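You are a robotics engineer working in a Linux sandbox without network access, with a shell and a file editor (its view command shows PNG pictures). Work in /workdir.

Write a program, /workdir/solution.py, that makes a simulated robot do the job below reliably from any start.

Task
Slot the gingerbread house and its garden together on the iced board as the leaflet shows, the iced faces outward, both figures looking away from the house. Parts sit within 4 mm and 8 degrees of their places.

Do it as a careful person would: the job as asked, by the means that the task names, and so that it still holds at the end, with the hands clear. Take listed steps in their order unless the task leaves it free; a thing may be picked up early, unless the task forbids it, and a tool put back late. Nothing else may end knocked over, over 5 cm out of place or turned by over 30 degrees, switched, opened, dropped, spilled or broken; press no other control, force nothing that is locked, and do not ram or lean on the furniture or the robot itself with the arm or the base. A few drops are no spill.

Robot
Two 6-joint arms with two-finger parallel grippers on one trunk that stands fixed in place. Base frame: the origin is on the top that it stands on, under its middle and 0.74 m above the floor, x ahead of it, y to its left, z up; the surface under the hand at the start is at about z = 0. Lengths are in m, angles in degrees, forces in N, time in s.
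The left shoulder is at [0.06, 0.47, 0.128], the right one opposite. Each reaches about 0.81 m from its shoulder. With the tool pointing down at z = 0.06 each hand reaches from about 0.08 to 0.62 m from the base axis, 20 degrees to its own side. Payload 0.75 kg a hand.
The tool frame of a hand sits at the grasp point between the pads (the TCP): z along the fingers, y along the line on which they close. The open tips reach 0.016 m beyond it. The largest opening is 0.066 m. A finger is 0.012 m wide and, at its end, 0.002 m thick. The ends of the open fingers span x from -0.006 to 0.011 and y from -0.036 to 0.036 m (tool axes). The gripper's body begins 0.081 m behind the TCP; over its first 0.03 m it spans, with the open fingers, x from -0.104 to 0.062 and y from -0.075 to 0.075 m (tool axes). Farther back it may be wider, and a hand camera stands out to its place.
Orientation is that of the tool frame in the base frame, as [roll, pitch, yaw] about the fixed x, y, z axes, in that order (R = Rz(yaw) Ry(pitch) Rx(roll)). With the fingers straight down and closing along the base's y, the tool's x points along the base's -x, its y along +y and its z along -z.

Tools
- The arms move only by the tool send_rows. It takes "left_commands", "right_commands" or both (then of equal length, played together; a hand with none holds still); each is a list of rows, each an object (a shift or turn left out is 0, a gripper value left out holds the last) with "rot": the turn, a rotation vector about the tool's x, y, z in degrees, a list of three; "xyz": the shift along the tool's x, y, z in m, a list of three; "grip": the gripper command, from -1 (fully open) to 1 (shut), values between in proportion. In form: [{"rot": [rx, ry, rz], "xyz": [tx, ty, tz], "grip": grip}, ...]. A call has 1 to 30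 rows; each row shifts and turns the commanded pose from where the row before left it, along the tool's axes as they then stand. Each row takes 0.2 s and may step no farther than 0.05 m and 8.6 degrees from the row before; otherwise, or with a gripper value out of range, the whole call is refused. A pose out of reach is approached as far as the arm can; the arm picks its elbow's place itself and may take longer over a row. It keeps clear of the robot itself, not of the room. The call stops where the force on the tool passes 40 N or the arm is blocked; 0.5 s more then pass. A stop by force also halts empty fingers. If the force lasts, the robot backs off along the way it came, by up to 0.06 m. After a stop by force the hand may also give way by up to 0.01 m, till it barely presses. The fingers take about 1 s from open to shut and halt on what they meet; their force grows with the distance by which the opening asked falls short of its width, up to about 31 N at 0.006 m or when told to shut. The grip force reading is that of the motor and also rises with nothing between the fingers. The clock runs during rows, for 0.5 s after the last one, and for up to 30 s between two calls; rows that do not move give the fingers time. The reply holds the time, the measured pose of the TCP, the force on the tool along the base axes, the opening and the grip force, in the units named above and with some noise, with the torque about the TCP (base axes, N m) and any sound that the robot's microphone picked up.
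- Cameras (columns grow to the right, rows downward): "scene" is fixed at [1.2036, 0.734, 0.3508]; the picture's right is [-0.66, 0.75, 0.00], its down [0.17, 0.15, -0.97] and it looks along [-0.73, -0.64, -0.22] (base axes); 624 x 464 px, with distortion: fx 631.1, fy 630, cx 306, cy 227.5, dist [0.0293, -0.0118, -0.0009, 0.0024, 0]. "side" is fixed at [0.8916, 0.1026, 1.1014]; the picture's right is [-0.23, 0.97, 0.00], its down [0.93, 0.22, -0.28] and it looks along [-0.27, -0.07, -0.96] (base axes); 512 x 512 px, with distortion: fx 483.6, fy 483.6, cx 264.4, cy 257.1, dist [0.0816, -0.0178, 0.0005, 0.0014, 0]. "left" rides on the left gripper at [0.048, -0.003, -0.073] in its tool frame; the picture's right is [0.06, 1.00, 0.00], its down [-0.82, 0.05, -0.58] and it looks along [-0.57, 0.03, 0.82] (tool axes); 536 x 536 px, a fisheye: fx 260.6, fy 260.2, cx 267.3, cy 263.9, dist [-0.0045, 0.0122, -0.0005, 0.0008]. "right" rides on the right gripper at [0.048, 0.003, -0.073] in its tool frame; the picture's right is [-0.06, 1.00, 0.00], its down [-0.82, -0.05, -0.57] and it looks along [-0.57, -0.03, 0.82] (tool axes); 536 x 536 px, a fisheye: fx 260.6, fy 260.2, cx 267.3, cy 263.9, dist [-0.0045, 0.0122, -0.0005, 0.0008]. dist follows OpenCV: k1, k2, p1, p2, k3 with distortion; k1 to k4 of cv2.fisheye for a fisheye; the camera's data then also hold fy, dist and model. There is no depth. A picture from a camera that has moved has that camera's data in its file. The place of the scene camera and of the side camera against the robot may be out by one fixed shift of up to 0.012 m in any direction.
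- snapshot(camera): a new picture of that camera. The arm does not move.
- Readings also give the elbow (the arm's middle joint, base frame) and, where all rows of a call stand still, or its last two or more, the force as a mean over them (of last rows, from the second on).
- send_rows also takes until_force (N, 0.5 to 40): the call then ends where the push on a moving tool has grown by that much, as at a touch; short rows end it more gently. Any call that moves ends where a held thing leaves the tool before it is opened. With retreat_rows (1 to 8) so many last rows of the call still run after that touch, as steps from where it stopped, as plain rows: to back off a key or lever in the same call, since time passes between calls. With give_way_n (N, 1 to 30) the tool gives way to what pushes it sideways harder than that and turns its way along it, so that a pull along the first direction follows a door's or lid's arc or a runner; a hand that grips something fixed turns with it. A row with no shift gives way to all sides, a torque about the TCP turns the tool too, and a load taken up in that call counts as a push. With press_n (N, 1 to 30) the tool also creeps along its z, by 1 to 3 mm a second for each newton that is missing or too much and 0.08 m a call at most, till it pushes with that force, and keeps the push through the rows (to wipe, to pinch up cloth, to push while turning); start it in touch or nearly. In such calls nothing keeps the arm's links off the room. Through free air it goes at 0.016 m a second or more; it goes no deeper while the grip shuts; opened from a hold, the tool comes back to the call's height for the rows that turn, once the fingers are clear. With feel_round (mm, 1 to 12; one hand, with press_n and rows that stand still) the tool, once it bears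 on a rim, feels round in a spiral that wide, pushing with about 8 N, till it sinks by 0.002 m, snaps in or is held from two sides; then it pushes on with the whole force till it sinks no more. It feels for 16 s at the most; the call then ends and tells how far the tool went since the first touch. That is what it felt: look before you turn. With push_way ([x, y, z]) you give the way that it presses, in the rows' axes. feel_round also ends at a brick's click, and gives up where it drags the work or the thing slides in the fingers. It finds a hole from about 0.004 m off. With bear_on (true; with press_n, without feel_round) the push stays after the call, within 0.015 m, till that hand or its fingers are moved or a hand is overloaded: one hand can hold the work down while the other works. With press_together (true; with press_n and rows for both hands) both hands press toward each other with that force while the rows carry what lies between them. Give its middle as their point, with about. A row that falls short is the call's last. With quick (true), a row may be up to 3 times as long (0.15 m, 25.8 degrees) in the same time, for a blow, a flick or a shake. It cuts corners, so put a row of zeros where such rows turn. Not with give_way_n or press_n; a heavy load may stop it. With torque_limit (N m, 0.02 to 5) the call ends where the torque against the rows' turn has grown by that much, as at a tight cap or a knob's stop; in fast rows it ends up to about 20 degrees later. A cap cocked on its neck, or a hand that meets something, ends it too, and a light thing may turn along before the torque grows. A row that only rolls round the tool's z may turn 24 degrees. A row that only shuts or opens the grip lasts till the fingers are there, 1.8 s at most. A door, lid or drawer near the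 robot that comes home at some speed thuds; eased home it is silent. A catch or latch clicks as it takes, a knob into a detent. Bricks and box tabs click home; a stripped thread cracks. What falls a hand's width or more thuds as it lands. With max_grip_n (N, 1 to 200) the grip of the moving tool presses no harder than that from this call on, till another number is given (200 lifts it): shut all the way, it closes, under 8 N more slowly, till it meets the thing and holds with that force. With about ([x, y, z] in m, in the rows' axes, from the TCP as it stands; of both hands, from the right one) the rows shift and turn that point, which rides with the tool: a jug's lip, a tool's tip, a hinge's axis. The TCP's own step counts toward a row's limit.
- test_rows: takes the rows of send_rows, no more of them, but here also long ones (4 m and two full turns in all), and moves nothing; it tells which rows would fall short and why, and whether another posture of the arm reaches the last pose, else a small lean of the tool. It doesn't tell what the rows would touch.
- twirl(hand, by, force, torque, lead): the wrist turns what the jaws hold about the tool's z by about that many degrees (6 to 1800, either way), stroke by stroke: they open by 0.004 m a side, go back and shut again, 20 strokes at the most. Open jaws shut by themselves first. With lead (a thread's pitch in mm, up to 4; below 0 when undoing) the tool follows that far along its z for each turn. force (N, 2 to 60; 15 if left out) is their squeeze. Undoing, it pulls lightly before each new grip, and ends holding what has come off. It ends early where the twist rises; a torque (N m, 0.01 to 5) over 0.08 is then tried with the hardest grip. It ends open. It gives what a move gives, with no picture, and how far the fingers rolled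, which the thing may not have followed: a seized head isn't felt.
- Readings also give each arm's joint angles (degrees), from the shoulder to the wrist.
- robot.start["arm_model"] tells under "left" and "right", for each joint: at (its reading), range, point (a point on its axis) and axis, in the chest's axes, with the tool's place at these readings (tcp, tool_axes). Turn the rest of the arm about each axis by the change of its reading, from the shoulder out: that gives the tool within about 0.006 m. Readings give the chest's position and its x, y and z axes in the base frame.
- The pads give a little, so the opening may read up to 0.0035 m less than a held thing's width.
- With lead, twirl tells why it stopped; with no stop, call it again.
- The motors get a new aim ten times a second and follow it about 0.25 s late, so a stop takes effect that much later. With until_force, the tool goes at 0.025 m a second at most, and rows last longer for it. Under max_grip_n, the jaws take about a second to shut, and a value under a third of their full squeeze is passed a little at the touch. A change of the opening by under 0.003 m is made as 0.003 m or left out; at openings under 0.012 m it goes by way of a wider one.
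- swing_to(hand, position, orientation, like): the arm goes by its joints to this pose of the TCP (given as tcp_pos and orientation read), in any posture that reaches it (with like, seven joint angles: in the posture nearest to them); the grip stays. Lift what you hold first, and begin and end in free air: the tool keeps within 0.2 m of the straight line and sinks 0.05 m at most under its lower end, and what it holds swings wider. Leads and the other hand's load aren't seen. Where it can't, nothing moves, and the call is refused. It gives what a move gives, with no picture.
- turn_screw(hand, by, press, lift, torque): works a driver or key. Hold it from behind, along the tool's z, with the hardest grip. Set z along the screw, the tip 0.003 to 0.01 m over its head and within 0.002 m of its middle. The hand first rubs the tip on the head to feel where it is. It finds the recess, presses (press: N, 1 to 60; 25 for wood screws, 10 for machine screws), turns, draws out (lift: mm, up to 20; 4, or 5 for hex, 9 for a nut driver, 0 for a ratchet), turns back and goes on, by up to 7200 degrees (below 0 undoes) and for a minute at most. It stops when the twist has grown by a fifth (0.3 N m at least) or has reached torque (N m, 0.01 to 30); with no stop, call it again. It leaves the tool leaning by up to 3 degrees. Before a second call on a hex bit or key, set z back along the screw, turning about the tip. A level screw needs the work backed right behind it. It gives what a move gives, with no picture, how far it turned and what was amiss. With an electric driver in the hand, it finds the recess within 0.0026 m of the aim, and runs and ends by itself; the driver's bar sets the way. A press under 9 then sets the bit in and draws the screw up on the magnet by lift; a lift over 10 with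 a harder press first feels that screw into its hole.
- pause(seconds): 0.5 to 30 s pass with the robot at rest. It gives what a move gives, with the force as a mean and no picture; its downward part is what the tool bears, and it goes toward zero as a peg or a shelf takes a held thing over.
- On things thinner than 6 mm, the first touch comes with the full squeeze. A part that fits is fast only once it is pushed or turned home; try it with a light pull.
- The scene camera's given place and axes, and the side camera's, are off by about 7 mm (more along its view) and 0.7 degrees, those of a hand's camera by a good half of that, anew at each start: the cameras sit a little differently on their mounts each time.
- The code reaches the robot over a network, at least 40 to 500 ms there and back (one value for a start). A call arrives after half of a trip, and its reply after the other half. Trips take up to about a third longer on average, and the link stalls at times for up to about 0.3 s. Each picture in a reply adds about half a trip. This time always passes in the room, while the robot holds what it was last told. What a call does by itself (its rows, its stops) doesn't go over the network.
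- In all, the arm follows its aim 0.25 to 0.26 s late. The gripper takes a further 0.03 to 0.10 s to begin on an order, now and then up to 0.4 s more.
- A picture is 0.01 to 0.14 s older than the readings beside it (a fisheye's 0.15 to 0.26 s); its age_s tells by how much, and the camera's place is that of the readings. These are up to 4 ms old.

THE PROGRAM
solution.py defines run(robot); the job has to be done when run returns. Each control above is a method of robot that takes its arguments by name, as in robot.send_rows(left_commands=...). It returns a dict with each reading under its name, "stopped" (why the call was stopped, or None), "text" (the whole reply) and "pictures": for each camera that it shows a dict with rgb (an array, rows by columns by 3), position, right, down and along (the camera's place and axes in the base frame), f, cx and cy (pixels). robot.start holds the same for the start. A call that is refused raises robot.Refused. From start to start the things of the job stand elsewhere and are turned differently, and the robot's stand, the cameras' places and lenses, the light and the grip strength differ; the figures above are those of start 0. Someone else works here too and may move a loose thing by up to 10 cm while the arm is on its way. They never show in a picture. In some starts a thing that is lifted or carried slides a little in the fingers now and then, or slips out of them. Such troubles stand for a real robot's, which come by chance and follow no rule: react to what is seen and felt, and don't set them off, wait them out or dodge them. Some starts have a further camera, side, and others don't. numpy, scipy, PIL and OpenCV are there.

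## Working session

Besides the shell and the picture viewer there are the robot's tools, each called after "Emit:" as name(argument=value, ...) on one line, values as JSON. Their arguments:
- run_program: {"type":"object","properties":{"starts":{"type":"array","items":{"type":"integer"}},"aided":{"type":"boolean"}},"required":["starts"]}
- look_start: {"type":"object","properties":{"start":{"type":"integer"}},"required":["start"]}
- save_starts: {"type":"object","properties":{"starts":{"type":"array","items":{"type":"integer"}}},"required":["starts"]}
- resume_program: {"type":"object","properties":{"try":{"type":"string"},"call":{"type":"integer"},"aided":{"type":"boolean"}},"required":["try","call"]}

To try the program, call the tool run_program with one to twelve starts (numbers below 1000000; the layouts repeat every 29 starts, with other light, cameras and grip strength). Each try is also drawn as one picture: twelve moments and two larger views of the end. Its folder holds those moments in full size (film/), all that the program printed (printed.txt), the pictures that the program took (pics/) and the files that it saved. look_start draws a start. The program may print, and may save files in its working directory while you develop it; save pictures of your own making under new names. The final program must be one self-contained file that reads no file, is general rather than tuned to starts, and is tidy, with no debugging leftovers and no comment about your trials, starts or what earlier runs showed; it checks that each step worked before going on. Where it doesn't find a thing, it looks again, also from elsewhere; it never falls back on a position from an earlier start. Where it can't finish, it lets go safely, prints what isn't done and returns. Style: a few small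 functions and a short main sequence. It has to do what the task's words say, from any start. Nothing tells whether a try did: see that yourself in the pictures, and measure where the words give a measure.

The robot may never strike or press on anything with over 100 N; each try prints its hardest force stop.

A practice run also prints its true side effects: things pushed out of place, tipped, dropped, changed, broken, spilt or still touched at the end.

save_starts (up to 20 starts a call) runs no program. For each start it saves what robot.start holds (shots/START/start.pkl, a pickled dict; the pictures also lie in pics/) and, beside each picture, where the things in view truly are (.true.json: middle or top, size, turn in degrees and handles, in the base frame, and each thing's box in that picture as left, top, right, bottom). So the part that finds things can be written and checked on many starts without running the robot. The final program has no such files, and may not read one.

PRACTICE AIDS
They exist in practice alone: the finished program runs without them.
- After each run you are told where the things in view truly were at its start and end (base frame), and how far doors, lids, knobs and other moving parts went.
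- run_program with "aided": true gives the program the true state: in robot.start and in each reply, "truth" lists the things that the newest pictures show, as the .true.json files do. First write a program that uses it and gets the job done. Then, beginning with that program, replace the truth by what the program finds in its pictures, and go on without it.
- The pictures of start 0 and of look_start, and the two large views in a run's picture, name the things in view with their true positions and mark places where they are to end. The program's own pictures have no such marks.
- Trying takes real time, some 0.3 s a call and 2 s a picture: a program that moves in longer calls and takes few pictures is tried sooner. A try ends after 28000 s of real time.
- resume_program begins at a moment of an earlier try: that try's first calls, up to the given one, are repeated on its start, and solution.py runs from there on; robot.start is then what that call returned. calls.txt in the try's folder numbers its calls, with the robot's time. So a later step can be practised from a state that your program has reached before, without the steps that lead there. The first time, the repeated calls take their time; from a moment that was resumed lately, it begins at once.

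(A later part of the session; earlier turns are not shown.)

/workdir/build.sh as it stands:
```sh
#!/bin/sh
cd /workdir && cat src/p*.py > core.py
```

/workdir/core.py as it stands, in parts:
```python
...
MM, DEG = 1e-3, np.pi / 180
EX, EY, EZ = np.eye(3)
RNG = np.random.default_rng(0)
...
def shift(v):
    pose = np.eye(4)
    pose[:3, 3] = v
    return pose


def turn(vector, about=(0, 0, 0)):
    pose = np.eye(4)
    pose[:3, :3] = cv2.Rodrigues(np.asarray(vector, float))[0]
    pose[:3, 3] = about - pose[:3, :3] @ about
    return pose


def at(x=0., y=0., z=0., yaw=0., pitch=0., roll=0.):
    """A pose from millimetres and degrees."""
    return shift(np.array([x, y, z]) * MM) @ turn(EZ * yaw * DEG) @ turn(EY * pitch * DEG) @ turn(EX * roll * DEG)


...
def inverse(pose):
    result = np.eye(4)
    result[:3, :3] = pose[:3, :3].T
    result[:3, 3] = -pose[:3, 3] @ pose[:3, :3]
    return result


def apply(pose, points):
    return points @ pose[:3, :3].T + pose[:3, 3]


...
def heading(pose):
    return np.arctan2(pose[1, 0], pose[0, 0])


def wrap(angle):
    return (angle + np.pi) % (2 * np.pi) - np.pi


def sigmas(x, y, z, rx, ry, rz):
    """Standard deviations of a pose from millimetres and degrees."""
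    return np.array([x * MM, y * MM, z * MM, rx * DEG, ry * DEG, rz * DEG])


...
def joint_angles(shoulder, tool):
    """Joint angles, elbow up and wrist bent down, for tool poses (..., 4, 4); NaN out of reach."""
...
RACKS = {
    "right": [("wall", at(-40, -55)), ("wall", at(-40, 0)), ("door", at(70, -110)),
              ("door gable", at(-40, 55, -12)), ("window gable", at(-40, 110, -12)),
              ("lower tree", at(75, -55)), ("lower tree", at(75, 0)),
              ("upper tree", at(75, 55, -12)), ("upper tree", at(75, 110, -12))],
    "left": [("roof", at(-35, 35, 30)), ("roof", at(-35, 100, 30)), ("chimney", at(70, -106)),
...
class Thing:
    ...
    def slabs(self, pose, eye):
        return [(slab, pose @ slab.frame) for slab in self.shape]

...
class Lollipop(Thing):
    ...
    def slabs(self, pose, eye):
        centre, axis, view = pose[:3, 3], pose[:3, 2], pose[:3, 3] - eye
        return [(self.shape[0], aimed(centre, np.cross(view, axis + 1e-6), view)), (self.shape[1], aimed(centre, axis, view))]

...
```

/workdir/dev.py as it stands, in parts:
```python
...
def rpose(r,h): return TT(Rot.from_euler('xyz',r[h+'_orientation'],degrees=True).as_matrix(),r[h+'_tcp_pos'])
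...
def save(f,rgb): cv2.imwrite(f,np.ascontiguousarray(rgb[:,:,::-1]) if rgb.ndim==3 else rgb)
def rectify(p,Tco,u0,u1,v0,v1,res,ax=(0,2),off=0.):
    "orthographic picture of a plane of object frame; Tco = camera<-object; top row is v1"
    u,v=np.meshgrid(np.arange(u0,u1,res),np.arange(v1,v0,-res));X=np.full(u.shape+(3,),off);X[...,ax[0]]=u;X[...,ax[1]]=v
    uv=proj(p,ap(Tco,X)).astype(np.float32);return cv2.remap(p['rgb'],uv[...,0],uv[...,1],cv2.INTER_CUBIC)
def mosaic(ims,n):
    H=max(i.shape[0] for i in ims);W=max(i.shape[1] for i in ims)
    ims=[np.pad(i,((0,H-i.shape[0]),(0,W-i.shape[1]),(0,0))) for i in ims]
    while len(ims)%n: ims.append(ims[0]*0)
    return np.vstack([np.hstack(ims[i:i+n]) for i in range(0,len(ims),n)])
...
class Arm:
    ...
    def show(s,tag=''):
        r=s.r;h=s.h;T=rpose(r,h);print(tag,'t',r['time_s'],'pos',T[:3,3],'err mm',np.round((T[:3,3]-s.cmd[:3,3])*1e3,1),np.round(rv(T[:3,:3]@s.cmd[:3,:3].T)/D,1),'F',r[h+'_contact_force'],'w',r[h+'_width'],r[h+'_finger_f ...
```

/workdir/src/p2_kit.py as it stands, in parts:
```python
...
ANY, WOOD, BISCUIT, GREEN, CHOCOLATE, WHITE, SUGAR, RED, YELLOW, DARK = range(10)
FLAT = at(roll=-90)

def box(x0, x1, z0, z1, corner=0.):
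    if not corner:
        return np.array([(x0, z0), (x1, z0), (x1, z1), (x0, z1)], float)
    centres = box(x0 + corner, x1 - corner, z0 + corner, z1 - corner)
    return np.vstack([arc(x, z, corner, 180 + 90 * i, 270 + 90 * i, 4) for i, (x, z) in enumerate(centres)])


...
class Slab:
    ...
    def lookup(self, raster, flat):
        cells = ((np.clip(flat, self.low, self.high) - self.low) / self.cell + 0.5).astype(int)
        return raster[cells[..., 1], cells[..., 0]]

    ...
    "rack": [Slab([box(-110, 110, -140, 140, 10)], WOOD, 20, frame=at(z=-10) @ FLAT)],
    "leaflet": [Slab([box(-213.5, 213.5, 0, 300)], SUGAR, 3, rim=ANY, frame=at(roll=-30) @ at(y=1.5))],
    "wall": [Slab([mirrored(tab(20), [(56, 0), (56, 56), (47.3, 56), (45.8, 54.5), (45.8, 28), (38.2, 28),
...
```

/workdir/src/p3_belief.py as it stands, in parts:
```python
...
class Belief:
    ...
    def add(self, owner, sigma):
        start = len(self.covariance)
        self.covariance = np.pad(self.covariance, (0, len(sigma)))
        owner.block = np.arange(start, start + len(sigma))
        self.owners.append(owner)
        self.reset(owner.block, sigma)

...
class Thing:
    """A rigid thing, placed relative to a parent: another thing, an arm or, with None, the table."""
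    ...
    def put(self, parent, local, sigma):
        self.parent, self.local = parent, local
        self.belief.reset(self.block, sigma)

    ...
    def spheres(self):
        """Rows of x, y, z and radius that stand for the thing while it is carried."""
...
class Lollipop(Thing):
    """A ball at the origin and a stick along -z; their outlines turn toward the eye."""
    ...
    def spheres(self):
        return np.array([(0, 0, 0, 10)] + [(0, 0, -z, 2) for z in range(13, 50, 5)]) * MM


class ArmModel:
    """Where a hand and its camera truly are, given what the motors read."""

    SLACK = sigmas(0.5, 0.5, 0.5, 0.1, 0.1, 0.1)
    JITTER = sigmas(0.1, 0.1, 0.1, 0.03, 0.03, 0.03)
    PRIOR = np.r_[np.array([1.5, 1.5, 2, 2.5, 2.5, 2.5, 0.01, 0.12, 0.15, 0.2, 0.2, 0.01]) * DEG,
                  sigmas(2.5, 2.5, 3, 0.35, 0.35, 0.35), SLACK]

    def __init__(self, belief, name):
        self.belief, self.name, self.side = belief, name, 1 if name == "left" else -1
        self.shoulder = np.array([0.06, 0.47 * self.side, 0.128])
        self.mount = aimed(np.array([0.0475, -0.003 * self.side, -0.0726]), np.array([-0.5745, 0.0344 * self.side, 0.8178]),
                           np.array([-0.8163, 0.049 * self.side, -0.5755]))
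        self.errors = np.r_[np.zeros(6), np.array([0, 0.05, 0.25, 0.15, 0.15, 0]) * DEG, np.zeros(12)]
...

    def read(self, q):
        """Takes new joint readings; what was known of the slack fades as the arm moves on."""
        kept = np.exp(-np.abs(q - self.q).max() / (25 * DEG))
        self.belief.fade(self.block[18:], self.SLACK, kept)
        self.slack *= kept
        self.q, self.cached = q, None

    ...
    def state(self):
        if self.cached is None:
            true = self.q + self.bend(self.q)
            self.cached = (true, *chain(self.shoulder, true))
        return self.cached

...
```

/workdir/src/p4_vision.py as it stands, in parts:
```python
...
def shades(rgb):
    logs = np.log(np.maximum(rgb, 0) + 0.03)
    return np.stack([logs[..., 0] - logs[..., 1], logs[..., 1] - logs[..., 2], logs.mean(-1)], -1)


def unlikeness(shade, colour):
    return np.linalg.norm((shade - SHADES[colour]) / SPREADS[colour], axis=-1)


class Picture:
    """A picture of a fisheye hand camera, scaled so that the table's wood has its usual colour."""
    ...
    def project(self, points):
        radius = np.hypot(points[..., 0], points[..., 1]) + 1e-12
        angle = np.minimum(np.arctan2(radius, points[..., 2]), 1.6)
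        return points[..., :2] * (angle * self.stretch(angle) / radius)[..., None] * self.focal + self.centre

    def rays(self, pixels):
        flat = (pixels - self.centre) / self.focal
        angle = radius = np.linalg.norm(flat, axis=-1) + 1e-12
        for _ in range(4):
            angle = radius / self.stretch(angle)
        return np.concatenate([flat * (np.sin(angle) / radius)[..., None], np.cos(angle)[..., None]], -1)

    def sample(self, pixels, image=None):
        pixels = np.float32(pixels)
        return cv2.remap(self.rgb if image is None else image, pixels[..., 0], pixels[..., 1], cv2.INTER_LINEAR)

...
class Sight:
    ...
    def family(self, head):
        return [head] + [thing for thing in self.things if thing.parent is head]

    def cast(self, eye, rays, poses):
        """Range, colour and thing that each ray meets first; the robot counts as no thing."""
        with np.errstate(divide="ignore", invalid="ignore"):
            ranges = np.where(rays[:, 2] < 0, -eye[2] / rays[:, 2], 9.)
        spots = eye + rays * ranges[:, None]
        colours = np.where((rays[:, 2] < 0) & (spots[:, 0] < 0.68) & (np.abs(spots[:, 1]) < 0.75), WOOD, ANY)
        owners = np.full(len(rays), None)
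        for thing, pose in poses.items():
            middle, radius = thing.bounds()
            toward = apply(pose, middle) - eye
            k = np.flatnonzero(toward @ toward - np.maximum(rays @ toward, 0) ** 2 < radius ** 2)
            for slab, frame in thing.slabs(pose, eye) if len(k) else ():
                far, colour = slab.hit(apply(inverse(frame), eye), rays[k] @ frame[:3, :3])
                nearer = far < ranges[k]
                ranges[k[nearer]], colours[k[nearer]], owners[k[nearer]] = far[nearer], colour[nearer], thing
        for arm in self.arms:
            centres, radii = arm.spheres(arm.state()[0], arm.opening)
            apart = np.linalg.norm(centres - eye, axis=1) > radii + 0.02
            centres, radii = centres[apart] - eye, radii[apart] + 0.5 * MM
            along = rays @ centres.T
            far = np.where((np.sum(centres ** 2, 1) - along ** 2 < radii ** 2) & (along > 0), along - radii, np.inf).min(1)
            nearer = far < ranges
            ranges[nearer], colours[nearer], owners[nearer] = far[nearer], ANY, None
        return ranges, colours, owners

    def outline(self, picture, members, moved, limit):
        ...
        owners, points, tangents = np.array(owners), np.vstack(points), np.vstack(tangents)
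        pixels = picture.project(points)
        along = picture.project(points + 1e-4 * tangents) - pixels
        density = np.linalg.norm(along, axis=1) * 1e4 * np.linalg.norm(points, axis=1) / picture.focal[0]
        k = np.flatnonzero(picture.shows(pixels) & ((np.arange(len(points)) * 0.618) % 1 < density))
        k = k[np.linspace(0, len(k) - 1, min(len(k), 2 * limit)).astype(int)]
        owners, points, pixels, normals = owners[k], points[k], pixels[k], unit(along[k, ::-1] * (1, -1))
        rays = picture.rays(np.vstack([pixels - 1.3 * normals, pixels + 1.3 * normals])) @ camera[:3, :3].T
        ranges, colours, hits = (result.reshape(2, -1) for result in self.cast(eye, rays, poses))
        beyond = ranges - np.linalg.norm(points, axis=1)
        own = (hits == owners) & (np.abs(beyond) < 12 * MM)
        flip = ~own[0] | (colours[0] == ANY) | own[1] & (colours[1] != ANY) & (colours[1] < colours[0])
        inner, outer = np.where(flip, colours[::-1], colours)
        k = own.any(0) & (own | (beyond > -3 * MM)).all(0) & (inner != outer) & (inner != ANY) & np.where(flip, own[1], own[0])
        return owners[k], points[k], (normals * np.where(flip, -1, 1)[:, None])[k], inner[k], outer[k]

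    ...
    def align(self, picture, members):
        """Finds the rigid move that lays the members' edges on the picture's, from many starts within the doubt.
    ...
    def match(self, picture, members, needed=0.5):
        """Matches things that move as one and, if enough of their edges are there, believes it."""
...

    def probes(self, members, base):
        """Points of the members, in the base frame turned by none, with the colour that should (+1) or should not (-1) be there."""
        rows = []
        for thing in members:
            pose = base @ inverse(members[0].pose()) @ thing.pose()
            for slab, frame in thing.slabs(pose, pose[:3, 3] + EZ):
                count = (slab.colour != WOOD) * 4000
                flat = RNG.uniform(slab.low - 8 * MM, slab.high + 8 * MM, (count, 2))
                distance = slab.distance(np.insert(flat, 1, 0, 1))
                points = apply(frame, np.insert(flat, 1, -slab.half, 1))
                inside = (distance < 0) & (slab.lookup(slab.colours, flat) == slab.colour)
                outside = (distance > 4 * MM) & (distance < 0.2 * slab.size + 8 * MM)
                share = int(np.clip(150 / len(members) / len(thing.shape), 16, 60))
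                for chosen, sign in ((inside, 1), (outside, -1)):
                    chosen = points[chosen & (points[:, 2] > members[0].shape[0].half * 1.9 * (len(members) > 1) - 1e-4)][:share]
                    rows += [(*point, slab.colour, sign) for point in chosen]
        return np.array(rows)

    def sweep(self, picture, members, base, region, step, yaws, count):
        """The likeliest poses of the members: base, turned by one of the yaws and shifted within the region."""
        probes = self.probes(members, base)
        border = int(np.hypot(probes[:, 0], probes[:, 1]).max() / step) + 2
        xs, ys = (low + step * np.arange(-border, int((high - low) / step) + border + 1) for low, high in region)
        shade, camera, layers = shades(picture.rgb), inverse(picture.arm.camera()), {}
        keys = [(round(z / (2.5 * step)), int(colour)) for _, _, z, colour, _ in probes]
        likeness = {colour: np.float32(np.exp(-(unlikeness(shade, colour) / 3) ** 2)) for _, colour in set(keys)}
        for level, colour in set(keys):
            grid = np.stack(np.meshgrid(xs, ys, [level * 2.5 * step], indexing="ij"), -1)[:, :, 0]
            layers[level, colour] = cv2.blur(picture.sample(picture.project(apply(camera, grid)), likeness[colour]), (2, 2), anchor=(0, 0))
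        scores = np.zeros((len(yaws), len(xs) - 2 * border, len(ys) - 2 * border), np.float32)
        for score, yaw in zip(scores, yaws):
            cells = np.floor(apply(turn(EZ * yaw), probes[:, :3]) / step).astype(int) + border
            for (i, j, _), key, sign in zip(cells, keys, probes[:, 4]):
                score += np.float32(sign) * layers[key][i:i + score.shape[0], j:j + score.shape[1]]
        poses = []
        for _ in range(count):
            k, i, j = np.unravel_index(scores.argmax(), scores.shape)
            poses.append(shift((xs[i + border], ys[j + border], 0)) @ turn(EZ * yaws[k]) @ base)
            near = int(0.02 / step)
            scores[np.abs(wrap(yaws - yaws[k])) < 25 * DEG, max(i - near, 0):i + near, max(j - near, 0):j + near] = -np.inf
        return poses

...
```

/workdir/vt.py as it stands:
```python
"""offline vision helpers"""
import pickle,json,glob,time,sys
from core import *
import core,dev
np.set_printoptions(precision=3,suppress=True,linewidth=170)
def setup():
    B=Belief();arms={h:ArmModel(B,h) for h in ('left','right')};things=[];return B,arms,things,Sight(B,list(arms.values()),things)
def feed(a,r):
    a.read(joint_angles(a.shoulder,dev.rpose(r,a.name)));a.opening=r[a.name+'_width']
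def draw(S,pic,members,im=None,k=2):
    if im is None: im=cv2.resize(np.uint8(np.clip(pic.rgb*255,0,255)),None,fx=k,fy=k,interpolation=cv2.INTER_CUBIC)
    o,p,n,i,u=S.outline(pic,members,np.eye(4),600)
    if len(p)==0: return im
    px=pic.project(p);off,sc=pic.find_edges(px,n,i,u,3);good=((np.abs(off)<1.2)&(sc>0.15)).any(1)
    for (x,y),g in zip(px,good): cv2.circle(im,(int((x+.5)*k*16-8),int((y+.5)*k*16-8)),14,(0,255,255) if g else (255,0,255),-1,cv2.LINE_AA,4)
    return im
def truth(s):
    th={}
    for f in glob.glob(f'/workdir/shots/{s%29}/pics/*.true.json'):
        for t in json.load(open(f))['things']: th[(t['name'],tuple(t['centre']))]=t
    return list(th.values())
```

View /workdir/w/m.png

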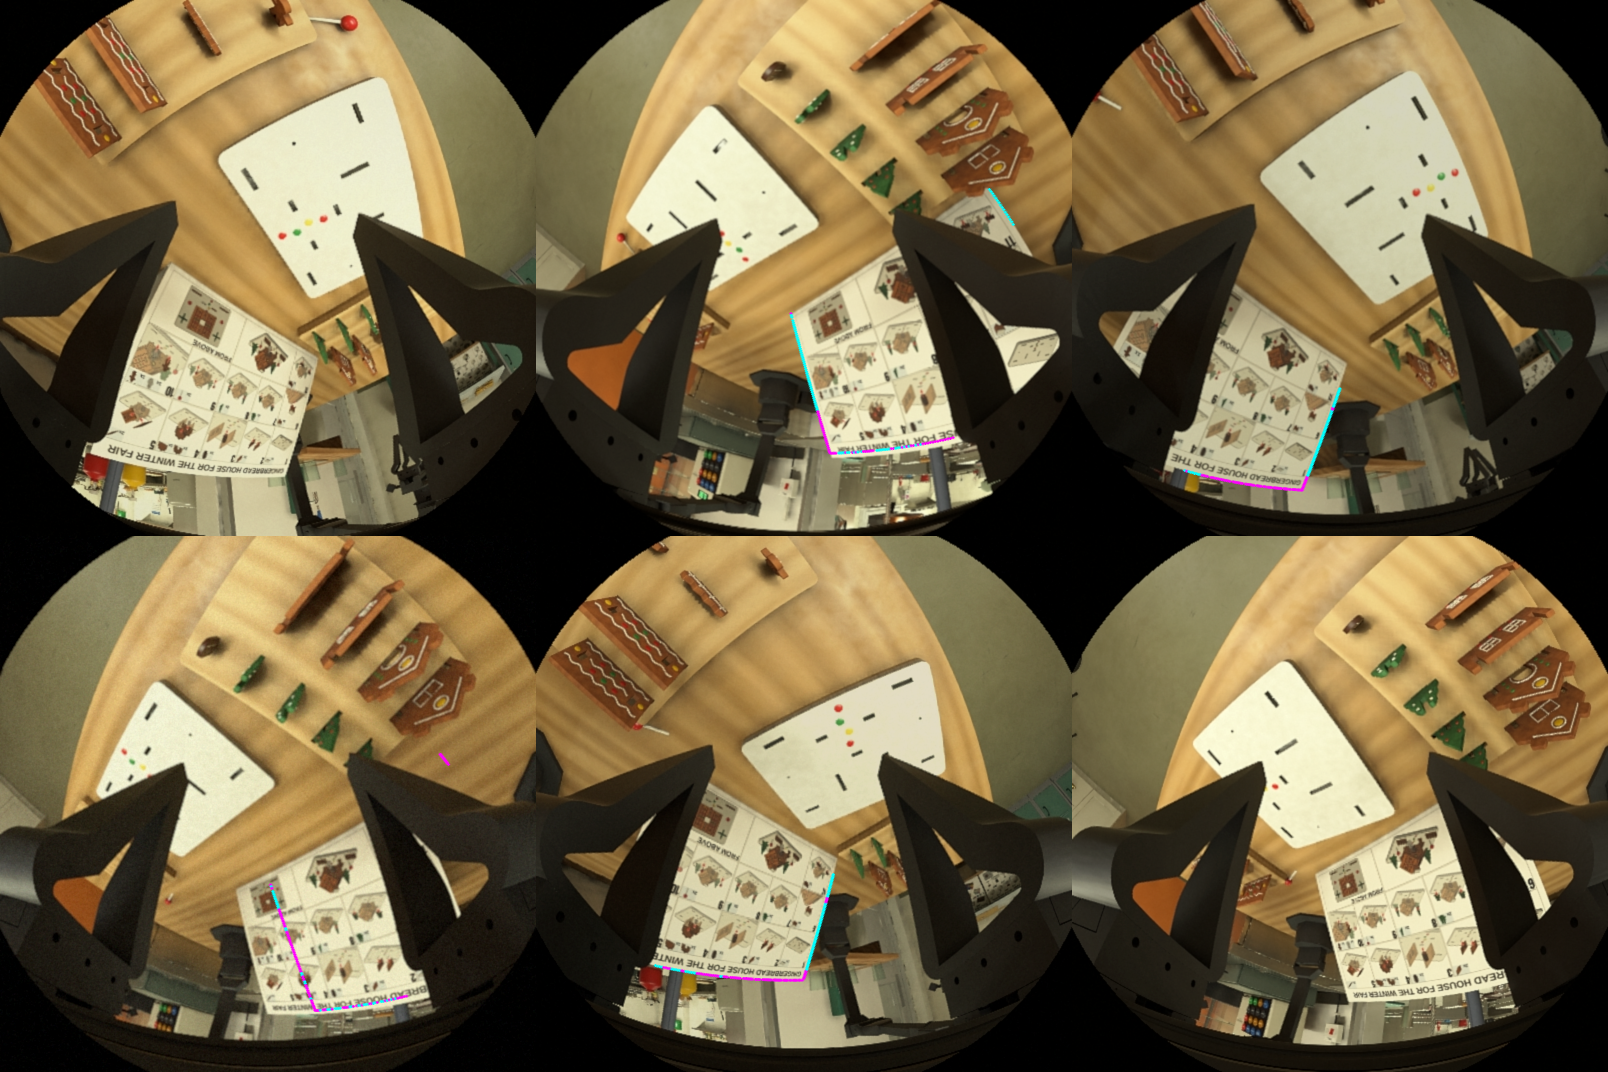

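```bash
cd /workdir
python3 - <<'EOF'
p='src/p4_vision.py';s=open(p).read()
# casting with given balls
s=s.replace('''    def cast(self, eye, rays, poses):
        """Range, colour and thing that each ray meets first; the robot counts as no thing."""''','''    def cast(self, eye, rays, poses, balls):
        """Range, colour and thing that each ray meets first; the balls of the robot count as no thing."""''')
s=s.replace('''        for arm in self.arms:
            centres, radii = arm.spheres(arm.state()[0], arm.opening)
            apart''','''        for centres, radii in balls:
            apart''')
s=s.replace('''        ranges, colours, hits = (result.reshape(2, -1) for result in self.cast(eye, rays, poses))
        beyond = ranges - np.linalg.norm(points, axis=1)
        own = (hits == owners) & (np.abs(beyond) < 12 * MM)''','''        balls = [arm.spheres(arm.state()[0], arm.opening) for arm in self.arms]
        ranges, colours, hits = (result.reshape(2, -1) for result in self.cast(eye, rays, poses, balls))
        beyond = ranges / np.linalg.norm(points, axis=1) - 1
        own = (hits == owners) & (np.abs(beyond) < 0.07)''').replace("(own | (beyond > -3 * MM))","(own | (beyond > -0.02))")
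i=s.index("    def sweep(self")
s=s[:i]+'''    def sweep(self, pictures, members, base, region, step, yaws):
        """Poses of the members, likeliest first: base, turned by one of the yaws and shifted within the region."""
        probes = self.probes(members, base)
        border = int(np.hypot(probes[:, 0], probes[:, 1]).max() / step) + 2
        xs, ys = (low + step * np.arange(-border, int((high - low) / step) + border + 1) for low, high in region)
        keys = [(round(z / (2.5 * step)), int(colour)) for _, _, z, colour, _ in probes]
        layers = dict.fromkeys(keys, 0)
        for picture in self.recall(pictures):
            shade, camera = shades(picture.rgb), inverse(picture.arm.camera())
            likeness = {colour: np.float32(np.exp(-(unlikeness(shade, colour) / 3) ** 2)) for colour in {key[1] for key in layers}}
            for level, colour in layers:
                grid = np.stack(np.meshgrid(xs, ys, [level * 2.5 * step], indexing="ij"), -1)[:, :, 0]
                layers[level, colour] += cv2.blur(picture.sample(picture.project(apply(camera, grid)), likeness[colour]),
                                                  (2, 2), anchor=(0, 0))
        scores = np.zeros((len(yaws), len(xs) - 2 * border, len(ys) - 2 * border), np.float32)
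        for score, yaw in zip(scores, yaws):
            cells = np.floor(apply(turn(EZ * yaw), probes[:, :3]) / step).astype(int) + border
            for (i, j, _), key, sign in zip(cells, keys, probes[:, 4]):
                score += np.float32(sign) * layers[key][i:i + score.shape[0], j:j + score.shape[1]]
        while True:
            k, i, j = np.unravel_index(scores.argmax(), scores.shape)
            yield shift((xs[i + border], ys[j + border], 0)) @ turn(EZ * yaws[k]) @ base
            near = int(0.02 / step)
            scores[np.abs(wrap(yaws - yaws[k])) < 25 * DEG, max(i - near, 0):i + near, max(j - near, 0):j + near] = -np.inf

    def recall(self, pictures):
        """Goes through pictures, each with its arm as it stood then."""
        for picture in pictures:
            arm = picture.arm
            now = arm.q, arm.opening
            arm.read(picture.q, picture.opening)
            yield picture
            arm.read(*now)

    def candidates(self, pictures, head, base, region, yaws, sigma, step, count=4):
        """The likeliest poses of a thing and what stands in it, each with the share of its edges that show."""
        members, earlier, ranked = self.family(head), (head.parent, head.local), []
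        twins = [thing.pose()[:3, 3] for thing in self.things if thing.kind == head.kind and thing is not head]
        poses = self.sweep(pictures, members, base, region, step, yaws)
        while len(ranked) < count:
            pose = next(poses)
            if all(np.linalg.norm(pose[:3, 3] - twin) > 15 * MM for twin in twins):
                head.put(None, pose, sigma)
                good = np.concatenate([self.align(picture, members)[3] for picture in self.recall(pictures)])
                ranked.append((good.sum() / (len(good) + 15), pose))
        head.put(*earlier, sigma)
        return ranked

    def adopt(self, pictures, head, ranked, sigma, needed):
        """Believes the best of the candidates if it is good enough."""
        share, pose = max(ranked, key=lambda entry: entry[0])
        if share >= needed:
            head.put(None, pose, sigma)
            for picture in self.recall(pictures):
                self.match(picture, self.family(head), needed)
        return share >= needed
'''
open(p,'w').write(s)
p='src/p3_belief.py';s=open(p).read()
s=s.replace('''    def read(self, q):
        """Takes new joint readings;''','''    def read(self, q, opening):
        """Takes new readings;''').replace("self.q, self.cached = q, None","self.q, self.opening, self.cached = q, opening, None")
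s=s.replace("    JITTER = sigmas(0.1, 0.1, 0.1, 0.03, 0.03, 0.03)\n","")
open(p,'w').write(s)
s=open('vt.py').read().replace("a.read(joint_angles(a.shoulder,dev.rpose(r,a.name)));a.opening=r[a.name+'_width']","a.read(joint_angles(a.shoulder,dev.rpose(r,a.name)),r[a.name+'_width'])");open('vt.py','w').write(s)
EOF
./build.sh; cat > t5.py <<'EOF'
from vt import *
WIDE=sigmas(10,10,0.4,0.05,0.05,4);SEAT=sigmas(.3,.3,.15,.3,.1,.6)
ims=[];L=[]
for s in map(int,sys.argv[1:]):
    log=pickle.load(open(f'runs/012_start{s}/log.pkl','rb'));B,A,things,S=setup()
    for h in A: feed(A[h],log[0][1])
    board=Thing(B,'board',None,at(0,0,-900),WIDE);things.append(board);racks={}
    for h in A:
        racks[h]=Thing(B,'rack',None,at(0,0,-900),WIDE);things.append(racks[h])
        things+=[Thing(B,k,racks[h],p,SEAT) for k,p in RACKS[h]]
    leaf=Thing(B,'leaflet',None,at(0,0,-900),WIDE);things.append(leaf)
    found=set();n=0;out='';pics=[]
    def loc(pics,hd,base,reg,yaws,sig,step,need):
        c=S.candidates(pics,hd,base,reg,yaws,sig,step);global last;last=[round(float(x[0]),2) for x in c];return S.adopt(pics,hd,c,sig,need)
    for e in log[1:]:
        a=A[e[1]]
        if e[0]=='move': feed(a,e[3]);continue
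        pic=Picture(a,e[2]);r=racks[a.name];pics.append(pic)
        for hd in (board,racks['left'],racks['right']):
            if hd in found: ok=S.match(pic,S.family(hd))
        if r not in found and loc([pic],r,at(z=20),((.35,.65),sorted((a.side*.15,a.side*.55))),np.arange(60,121,5)*DEG,WIDE,4*MM,.5): found.add(r)
        if board not in found and n%7 in(1,2) and loc([pic],board,at(z=18),((.35,.65),(-.2,.2)),np.arange(0,360,5)*DEG,WIDE,4*MM,.5): found.add(board)
        n+=1
    t=time.time();ok=loc(pics,leaf,at(),((.15,.45),(-.2,.2)),np.arange(60,121,3)*DEG,sigmas(8,8,1,.5,.1,2),8*MM,0.4);P=leaf.pose()
    print(s,'leaf',ok,last,np.round(P[:3,3]*1e3),round(heading(P)/DEG),'%.1fs'%(time.time()-t))
    for pic in S.recall(pics[3:4]): L.append(dev.rectify(dict(rgb=np.uint8(np.clip(pic.rgb*255,0,255)),dist=pic.bends,model='fisheye',f=pic.focal[0],fy=pic.focal[1],cx=pic.centre[0],cy=pic.centre[1]),inverse(pic.arm.camera())@P@at(roll=-30),-.23,.23,-.01,.31,.001))
    for i in range(2):
        t=time.time();lo=Lollipop(B,'lollipop',None,at(0,0,-900),WIDE);things.append(lo)
        ok=loc(pics[:7],lo,at(z=10,pitch=80.8),((.25,.75),(.05,.65)),np.arange(0,360,8)*DEG,sigmas(.3,3,3,5,.3,.1),2.5*MM,0.4);P=lo.pose()
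        print('   lolli',ok,last,np.round(apply(P,np.array([0,0,-.02]))*1e3),'%.1fs'%(time.time()-t),[x['centre'] for x in truth(s) if 'lolli' in x['name']])
        if ok:
          for pic in S.recall([pics[0],pics[4]]):
            u,v=np.clip(pic.project(apply(inverse(pic.arm.camera())@P,np.array([0,0,-.02]))),0,535);im=draw(S,pic,[lo],k=2);ims.append(np.pad(im,((90,90),(90,90),(0,0)))[int(v*2):int(v*2)+180,int(u*2):int(u*2)+180])
a,b=dev.mosaic(ims,10),dev.mosaic(L,4);dev.save('w/m.png',np.vstack([np.pad(a,((0,0),(0,b.shape[1]-a.shape[1]),(0,0))),b]))
EOF
python3 t5.py 1 2 3 4 5 7 13 15 18 22
```

```text
1 leaf True [0.81, 0.78, 0.81, 0.31] [299. -82.   1.] 91 1.2s
   lolli True [0.96, 0.51, 0.5, 0.43] [660. 239.   7.] 0.7s [[0.658, 0.239, 0.007]]
   lolli True [0.31, 0.62, 0.24, 0.78] [536. 471.   7.] 0.6s [[0.658, 0.239, 0.007]]
2 leaf False [0.06, 0.09, 0.1, 0.06] [   0.    0. -900.] 0 0.9s
   lolli True [0.93, 0.91, 0.82, 0.69] [348. 440.   7.] 0.6s [[0.647, 0.487, 0.006]]
   lolli True [0.91, 0.82, 0.83, 0.3] [650. 487.   7.] 0.6s [[0.647, 0.487, 0.006]]
3 leaf False [0.13, 0.23, 0.22, 0.11] [   0.    0. -900.] 0 0.9s
   lolli True [0.94, 0.96, 0.85, 0.44] [621. 445.   7.] 0.6s [[0.301, 0.259, 0.007]]
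   lolli True [0.94, 0.46, 0.63, 0.49] [296. 258.   7.] 0.6s [[0.301, 0.259, 0.007]]
4 leaf True [0.16, 0.79, 0.41, 0.15] [274. -94.   1.] 93 1.0s
   lolli True [0.9, 0.87, 0.63, 0.88] [635. 396.   7.] 0.6s [[0.624, 0.401, 0.007]]
   lolli True [0.87, 0.59, 0.36, 0.74] [396. 205.   7.] 0.6s [[0.624, 0.401, 0.007]]
5 leaf False [0.12, 0.21, 0.14, 0.29] [   0.    0. -900.] 0 1.0s
   lolli True [0.9, 0.93, 0.9, 0.89] [576. 192.   7.] 0.6s [[0.575, 0.194, 0.007]]
   lolli True [0.91, 0.39, 0.72, 0.21] [353. 204.   7.] 0.6s [[0.575, 0.194, 0.007]]
7 leaf True [0.8, 0.78, 0.46, 0.53] [269. -20.   2.] 96 1.1s
   lolli True [0.97, 0.46, 0.45, 0.5] [344. 312.   7.] 0.7s [[0.666, 0.416, 0.007]]
   lolli True [0.39, 0.92, 0.86, 0.88] [665. 413.   7.] 0.6s [[0.666, 0.416, 0.007]]
13 leaf True [0.16, 0.79, 0.2, 0.17] [270. -25.   2.] 87 1.1s
   lolli True [0.96, 0.94, 0.48, 0.47] [350. 385.   7.] 0.7s [[0.348, 0.384, 0.007]]
   lolli True [0.93, 0.31, 0.4, 0.57] [626. 502.   7.] 0.6s [[0.348, 0.384, 0.007]]
15 leaf True [0.54, 0.76, 0.85, 0.47] [283. 134.  -0.] 96 1.1s
   lolli True [0.92, 0.56, 0.42, 0.45] [355. 384.   7.] 0.7s [[0.463, 0.47, 0.038]]
   lolli True [0.73, 0.24, 0.34, 0.22] [366. 374.   6.] 0.6s [[0.463, 0.47, 0.038]]
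18 leaf True [0.81, 0.25, 0.58, 0.13] [295. 155.  -0.] 94 1.0s
   lolli True [0.95, 0.93, 0.46, 0.45] [357. 438.   7.] 0.6s [[0.356, 0.438, 0.007]]
   lolli True [0.93, 0.4, 0.8, 0.84] [415. 511.   7.] 0.6s [[0.356, 0.438, 0.007]]
22 leaf True [0.18, 0.44, 0.34, 0.72] [272.  48.   3.] 89 1.1s
   lolli True [0.8, 0.36, 0.72, 0.35] [304. 398.   7.] 0.6s [[0.301, 0.4, 0.007]]
   lolli False [0.29, 0.16, 0.27, 0.05] [   0.    0. -920.] 0.6s [[0.301, 0.4, 0.007]]
```

View /workdir/w/m.png

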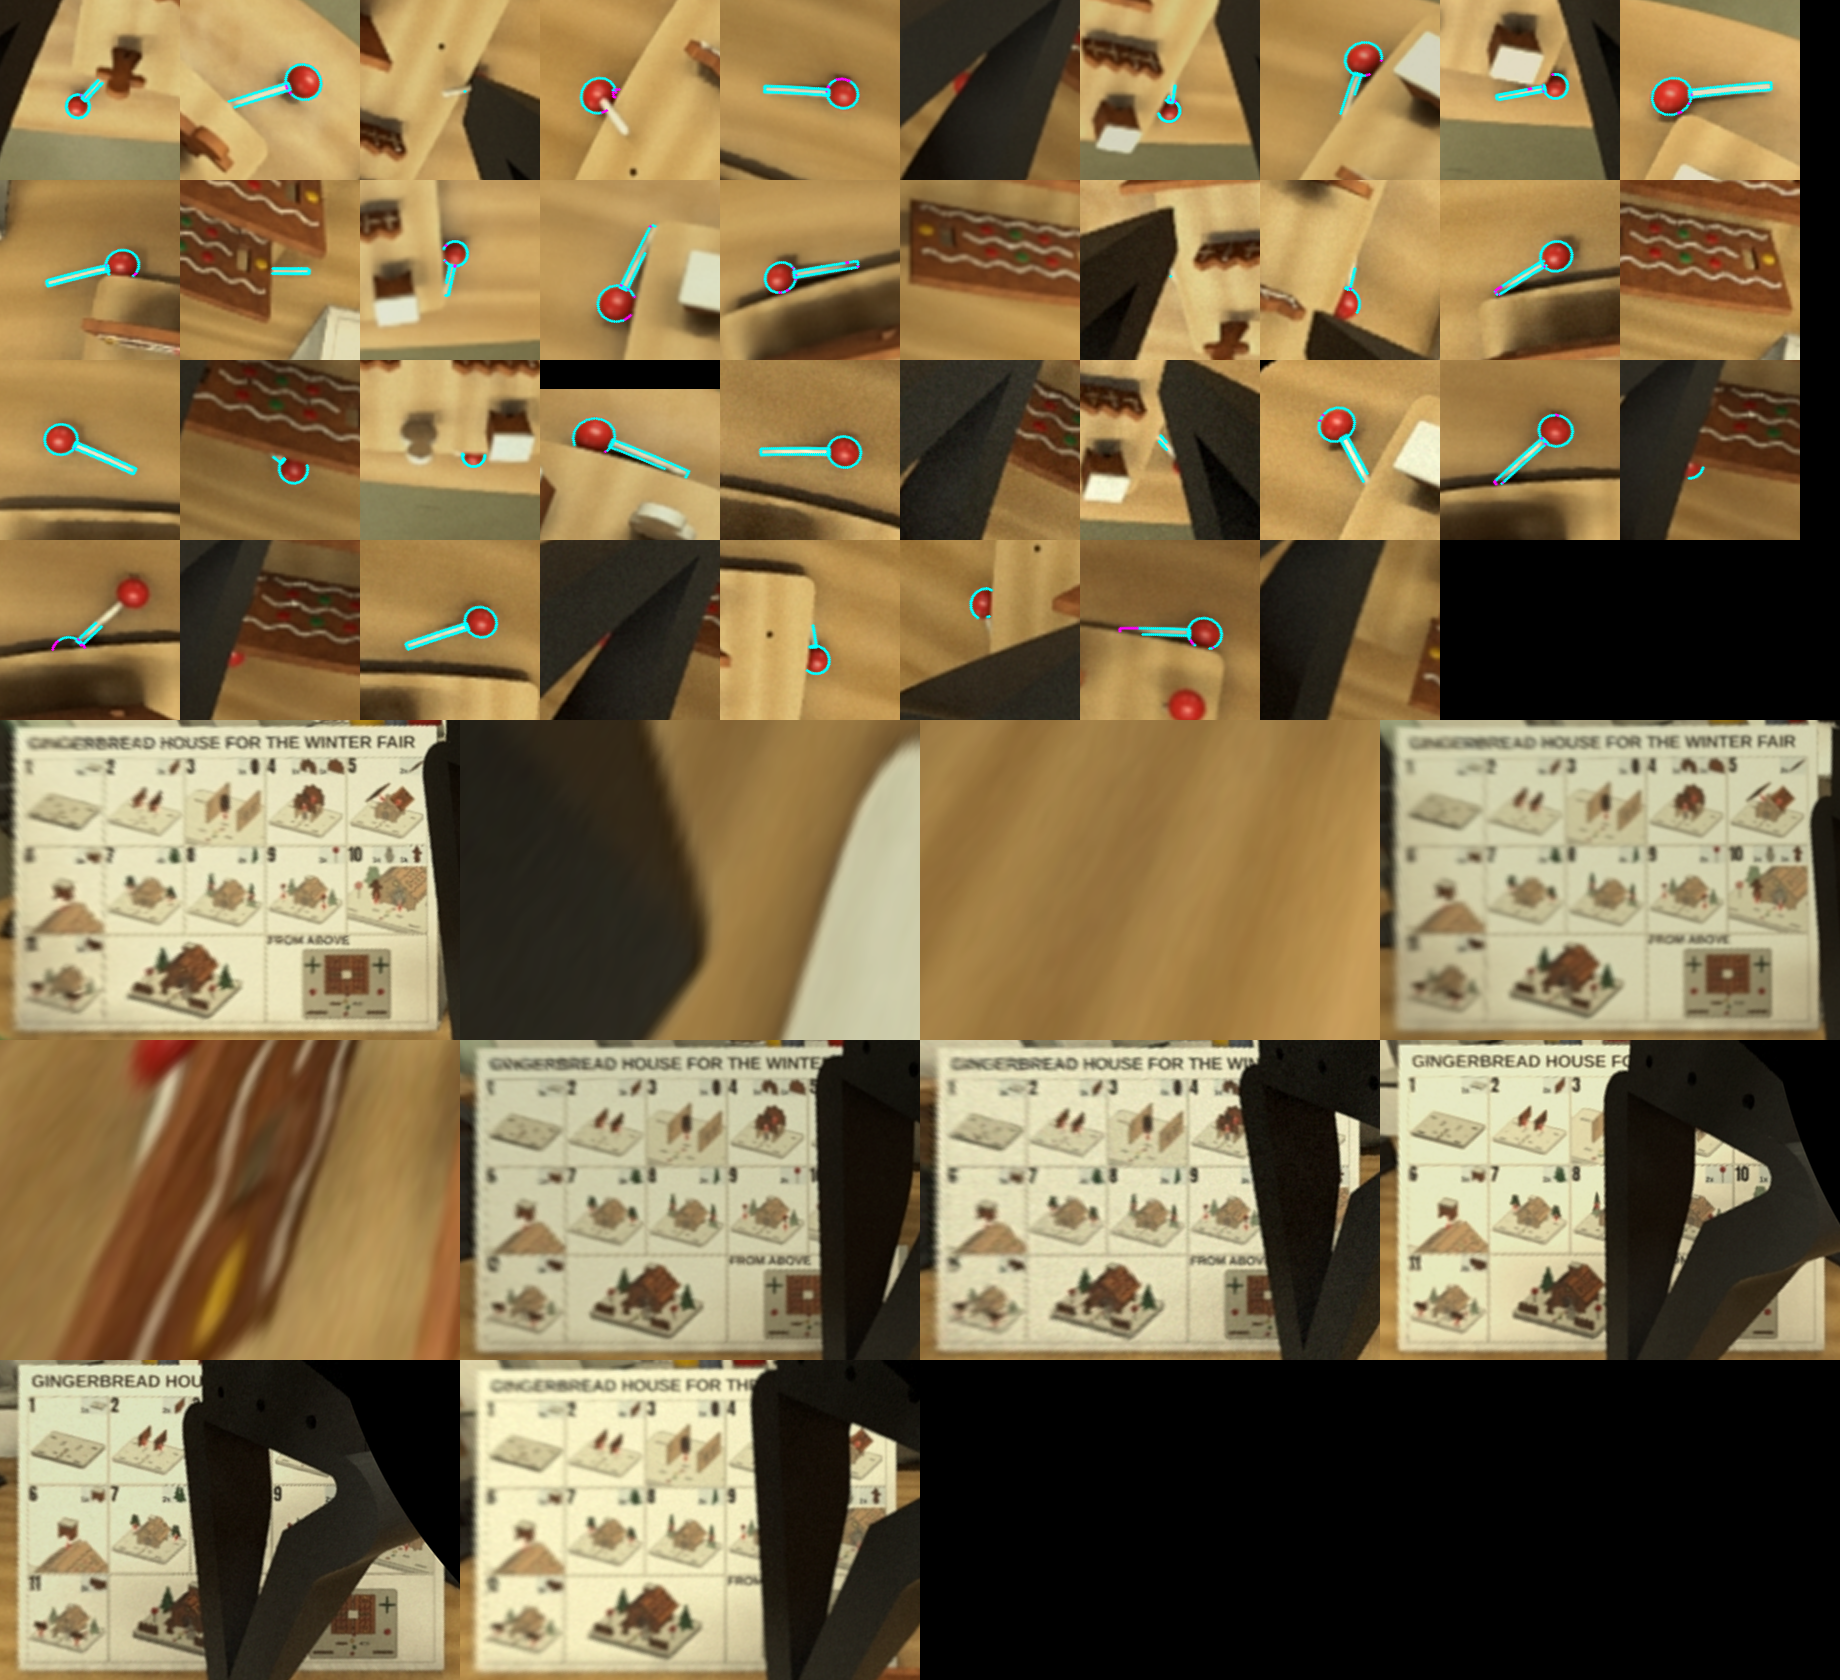

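```bash
cd /workdir && python3 - <<'EOF'
p='src/p4_vision.py';s=open(p).read()
i=s.index("    def probes(self")
s=s[:i]+'''    def probes(self, members, base):
        """Points on and around the members, with the colour that should (+1) or should not (-1) be there."""
        rows, share = [], int(np.clip(150 / len(members) / len(members[0].shape), 16, 60))
        for thing in members:
            pose = base @ inverse(members[0].pose()) @ thing.pose()
            for slab, frame in thing.slabs(pose, pose[:3, 3] + EZ + 0.3 * EX):
                flat = RNG.uniform(slab.low - 8 * MM, slab.high + 8 * MM, (4000, 2))
                distance = slab.distance(np.insert(flat, 1, 0, 1))
                points = apply(frame, np.insert(flat, 1, -slab.half, 1))
                shown = (points[:, 2] > (base[2, 3] if thing.parent is members[0] else 0)) & (slab.colour != WOOD)
                inside = (distance < 0) & (slab.lookup(slab.colours, flat) == slab.colour)
                outside = (distance > 4 * MM) & (distance < 0.2 * slab.size + 8 * MM)
                for chosen, sign in ((inside, 1), (outside, -1)):
                    rows += [(*point, slab.colour, sign) for point in points[chosen & shown][:share]]
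        return np.array(rows)

    def unexplained(self, picture, members):
        """For each colour of the members, how like it the pixels are that no other thing accounts for."""
        camera, (height, width) = picture.arm.camera(), picture.lit.shape
        pixels = np.stack(np.meshgrid(np.arange(1.5, width, 4), np.arange(1.5, height, 4)), -1)
        poses = {thing: thing.pose() for thing in self.things if thing not in members}
        known = self.cast(camera[:3, 3], picture.rays(pixels.reshape(-1, 2)) @ camera[:3, :3].T, poses, [])[1]
        shade, result = shades(picture.rgb), {}
        for colour in {slab.colour for thing in members for slab in thing.shape}:
            taken = np.isin(known, (WHITE, SUGAR) if colour in (WHITE, SUGAR) else colour).reshape(pixels.shape[:2])
            taken = cv2.resize(cv2.dilate(np.uint8(taken), np.ones((3, 3))), (width, height))
            result[colour] = np.float32(np.exp(-(unlikeness(shade, colour) / 3) ** 2) * (taken == 0))
        return result

    def sweep(self, views, probes, region, step, yaws):
        """Turns and shifts within the region that lay the probes on their colours, the likeliest first."""
        border = int(np.hypot(probes[:, 0], probes[:, 1]).max() / step) + 2
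        xs, ys = (low + step * np.arange(-border, int((high - low) / step) + border + 1) for low, high in region)
        keys, layers = [(round(z / (2 * step)), int(colour)) for _, _, z, colour, _ in probes], {}
        for level, colour in set(keys):
            grid = np.stack(np.meshgrid(xs, ys, [level * 2 * step], indexing="ij"), -1)[:, :, 0]
            layer = sum(picture.sample(picture.project(apply(inverse(camera), grid)), likeness[colour])
                        for picture, camera, likeness in views)
            layers[level, colour] = cv2.blur(layer, (2, 2), anchor=(0, 0))
        scores = np.zeros((len(yaws), len(xs) - 2 * border, len(ys) - 2 * border), np.float32)
        for score, yaw in zip(scores, yaws):
            cells = np.floor(apply(turn(EZ * yaw), probes[:, :3]) / step).astype(int) + border
            for (i, j, _), key, sign in zip(cells, keys, probes[:, 4]):
                score += np.float32(sign) * layers[key][i:i + score.shape[0], j:j + score.shape[1]]
        while True:
            k, i, j = np.unravel_index(scores.argmax(), scores.shape)
            yield shift((xs[i + border], ys[j + border], 0)) @ turn(EZ * yaws[k])
            near = int(0.02 / step)
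            scores[np.abs(wrap(yaws - yaws[k])) < 25 * DEG, max(i - near, 0):i + near, max(j - near, 0):j + near] = -np.inf

    def recall(self, pictures):
        """Goes through pictures, each with its arm as it stood then."""
        for picture in pictures:
            arm = picture.arm
            now = arm.q, arm.opening
            arm.read(picture.q, picture.opening)
            yield picture
            arm.read(*now)

    def locate(self, pictures, head, postures, region, yaws, sigma, step, count=3):
        """Searches a region for a thing, in any of its postures, and believes the best candidate if it is good."""
        members, ranked = self.family(head), []
        views = [(picture, picture.arm.camera(), self.unexplained(picture, members)) for picture in self.recall(pictures)]
        for posture in postures:
            for _, move in zip(range(count), self.sweep(views, self.probes(members, posture), region, step, yaws)):
                head.put(None, move @ posture, sigma)
                good = np.concatenate([self.align(picture, members)[3] for picture in self.recall(pictures)])
                ranked.append((good.sum() - 1.2 * np.sum(~good), move @ posture))
        score, pose = max(ranked, key=lambda entry: entry[0])
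        head.put(None, pose if score > 25 else NOWHERE, sigma)
        return score > 25 and any([self.match(picture, members) for picture in self.recall(pictures)])
'''
open(p,'w').write(s)
p='src/p2_kit.py';s=open(p).read()
s=s.replace("0, 300)], SUGAR, 3,","0, 300)], WHITE, 3,").replace("FLAT = at(roll=-90)","FLAT, NOWHERE = at(roll=-90), at(z=-2000)").replace("box(-213.5, 213.5, 0, 300)","box(-215, 215, 0, 303)")
open(p,'w').write(s)
s=open('t5.py').read()
s=s.replace("c=S.candidates(pics,hd,base,reg,yaws,sig,step);global last;last=[round(float(x[0]),2) for x in c];return S.adopt(pics,hd,c,sig,need)","global last;ok=S.locate(pics,hd,base if type(base)==list else [base],reg,yaws,sig,step);last=round(hd.support,2);return ok")
s=s.replace("at(z=10,pitch=80.8),","[at(z=10,pitch=80.8),at(z=10,pitch=108),at(z=10,pitch=128),at(z=30,pitch=80.8),at(z=58)],").replace("sigmas(.3,3,3,5,.3,.1)","sigmas(2,2,2,5,7,.1)")
s=s.replace("np.round(apply(P,np.array([0,0,-.02]))*1e3),","np.round(apply(P,np.array([0,0,-.02]))*1e3),'ball z %.1f tilt %.0f'%(P[2,3]*1e3,np.arccos(P[2,2])/DEG),").replace("if ok:","if ok and s in (1,15,22,4,7):")
s=s[:s.index("a,b=dev")]+"dev.save('w/m.png',dev.mosaic(ims,10))\n"
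open('t5.py','w').write(s)
EOF
./build.sh; python3 t5.py 1 2 3 4 5 7 13 15 18 22
```

```text
1 leaf True 0.0 [300. -91.   2.] 91 1.0s
   lolli True 0.98 [661. 238.   6.] ball z 9.1 tilt 82 3.0s [[0.658, 0.239, 0.007]]
   lolli True 0.83 [526. 474.  22.] ball z 9.4 tilt 129 2.6s [[0.658, 0.239, 0.007]]
2 leaf True 0.0 [261.  17.   3.] 88 0.9s
   lolli True 0.95 [348. 441.   7.] ball z 9.4 tilt 82 2.6s [[0.647, 0.487, 0.006]]
   lolli True 0.97 [650. 488.   6.] ball z 8.5 tilt 83 2.8s [[0.647, 0.487, 0.006]]
3 leaf True 0.0 [270. -18.   2.] 90 1.0s
   lolli True 0.96 [622. 445.   6.] ball z 8.9 tilt 83 2.6s [[0.301, 0.259, 0.007]]
   lolli True 0.94 [297. 258.   6.] ball z 9.1 tilt 82 2.5s [[0.301, 0.259, 0.007]]
4 leaf True 0.0 [276. -99.   3.] 92 0.9s
   lolli True 1.0 [635. 396.   7.] ball z 9.0 tilt 83 2.6s [[0.624, 0.401, 0.007]]
   lolli True 0.0 [396. 206.   7.] ball z 10.4 tilt 81 2.5s [[0.624, 0.401, 0.007]]
5 leaf True 0.0 [ 290. -107.    3.] 87 0.9s
   lolli True 0.92 [576. 194.   9.] ball z 8.8 tilt 91 2.7s [[0.575, 0.194, 0.007]]
   lolli True 0.0 [353. 205.   6.] ball z 8.5 tilt 84 2.6s [[0.575, 0.194, 0.007]]
7 leaf True 0.0 [270. -28.   2.] 96 0.9s
   lolli True 1.0 [344. 311.   5.] ball z 8.0 tilt 82 2.7s [[0.666, 0.416, 0.007]]
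   lolli True 1.0 [667. 413.   6.] ball z 7.9 tilt 85 2.4s [[0.666, 0.416, 0.007]]
13 leaf True 0.0 [270. -31.   3.] 86 1.0s
   lolli True 0.93 [350. 385.   6.] ball z 8.3 tilt 82 2.7s [[0.348, 0.384, 0.007]]
   lolli True 0.94 [627. 502.   6.] ball z 8.6 tilt 82 2.6s [[0.348, 0.384, 0.007]]
15 leaf True 0.0 [284. 133.   1.] 96 0.9s
   lolli True 0.93 [355. 384.   6.] ball z 8.5 tilt 82 2.6s [[0.463, 0.47, 0.038]]
   lolli True 0.59 [470. 472.  37.] ball z 56.9 tilt 6 2.6s [[0.463, 0.47, 0.038]]
18 leaf False 0.0 [    0.     0. -2000.] 0 0.8s
   lolli True 0.95 [357. 437.   6.] ball z 9.2 tilt 82 2.6s [[0.356, 0.438, 0.007]]
   lolli True 1.0 [416. 511.   6.] ball z 9.3 tilt 82 2.7s [[0.356, 0.438, 0.007]]
22 leaf True 0.0 [272.  38.   2.] 89 1.0s
   lolli True 0.88 [304. 398.   6.] ball z 8.5 tilt 83 2.7s [[0.301, 0.4, 0.007]]
   lolli True 0.85 [355. 398.  37.] ball z 56.6 tilt 3 2.7s [[0.301, 0.4, 0.007]]
```

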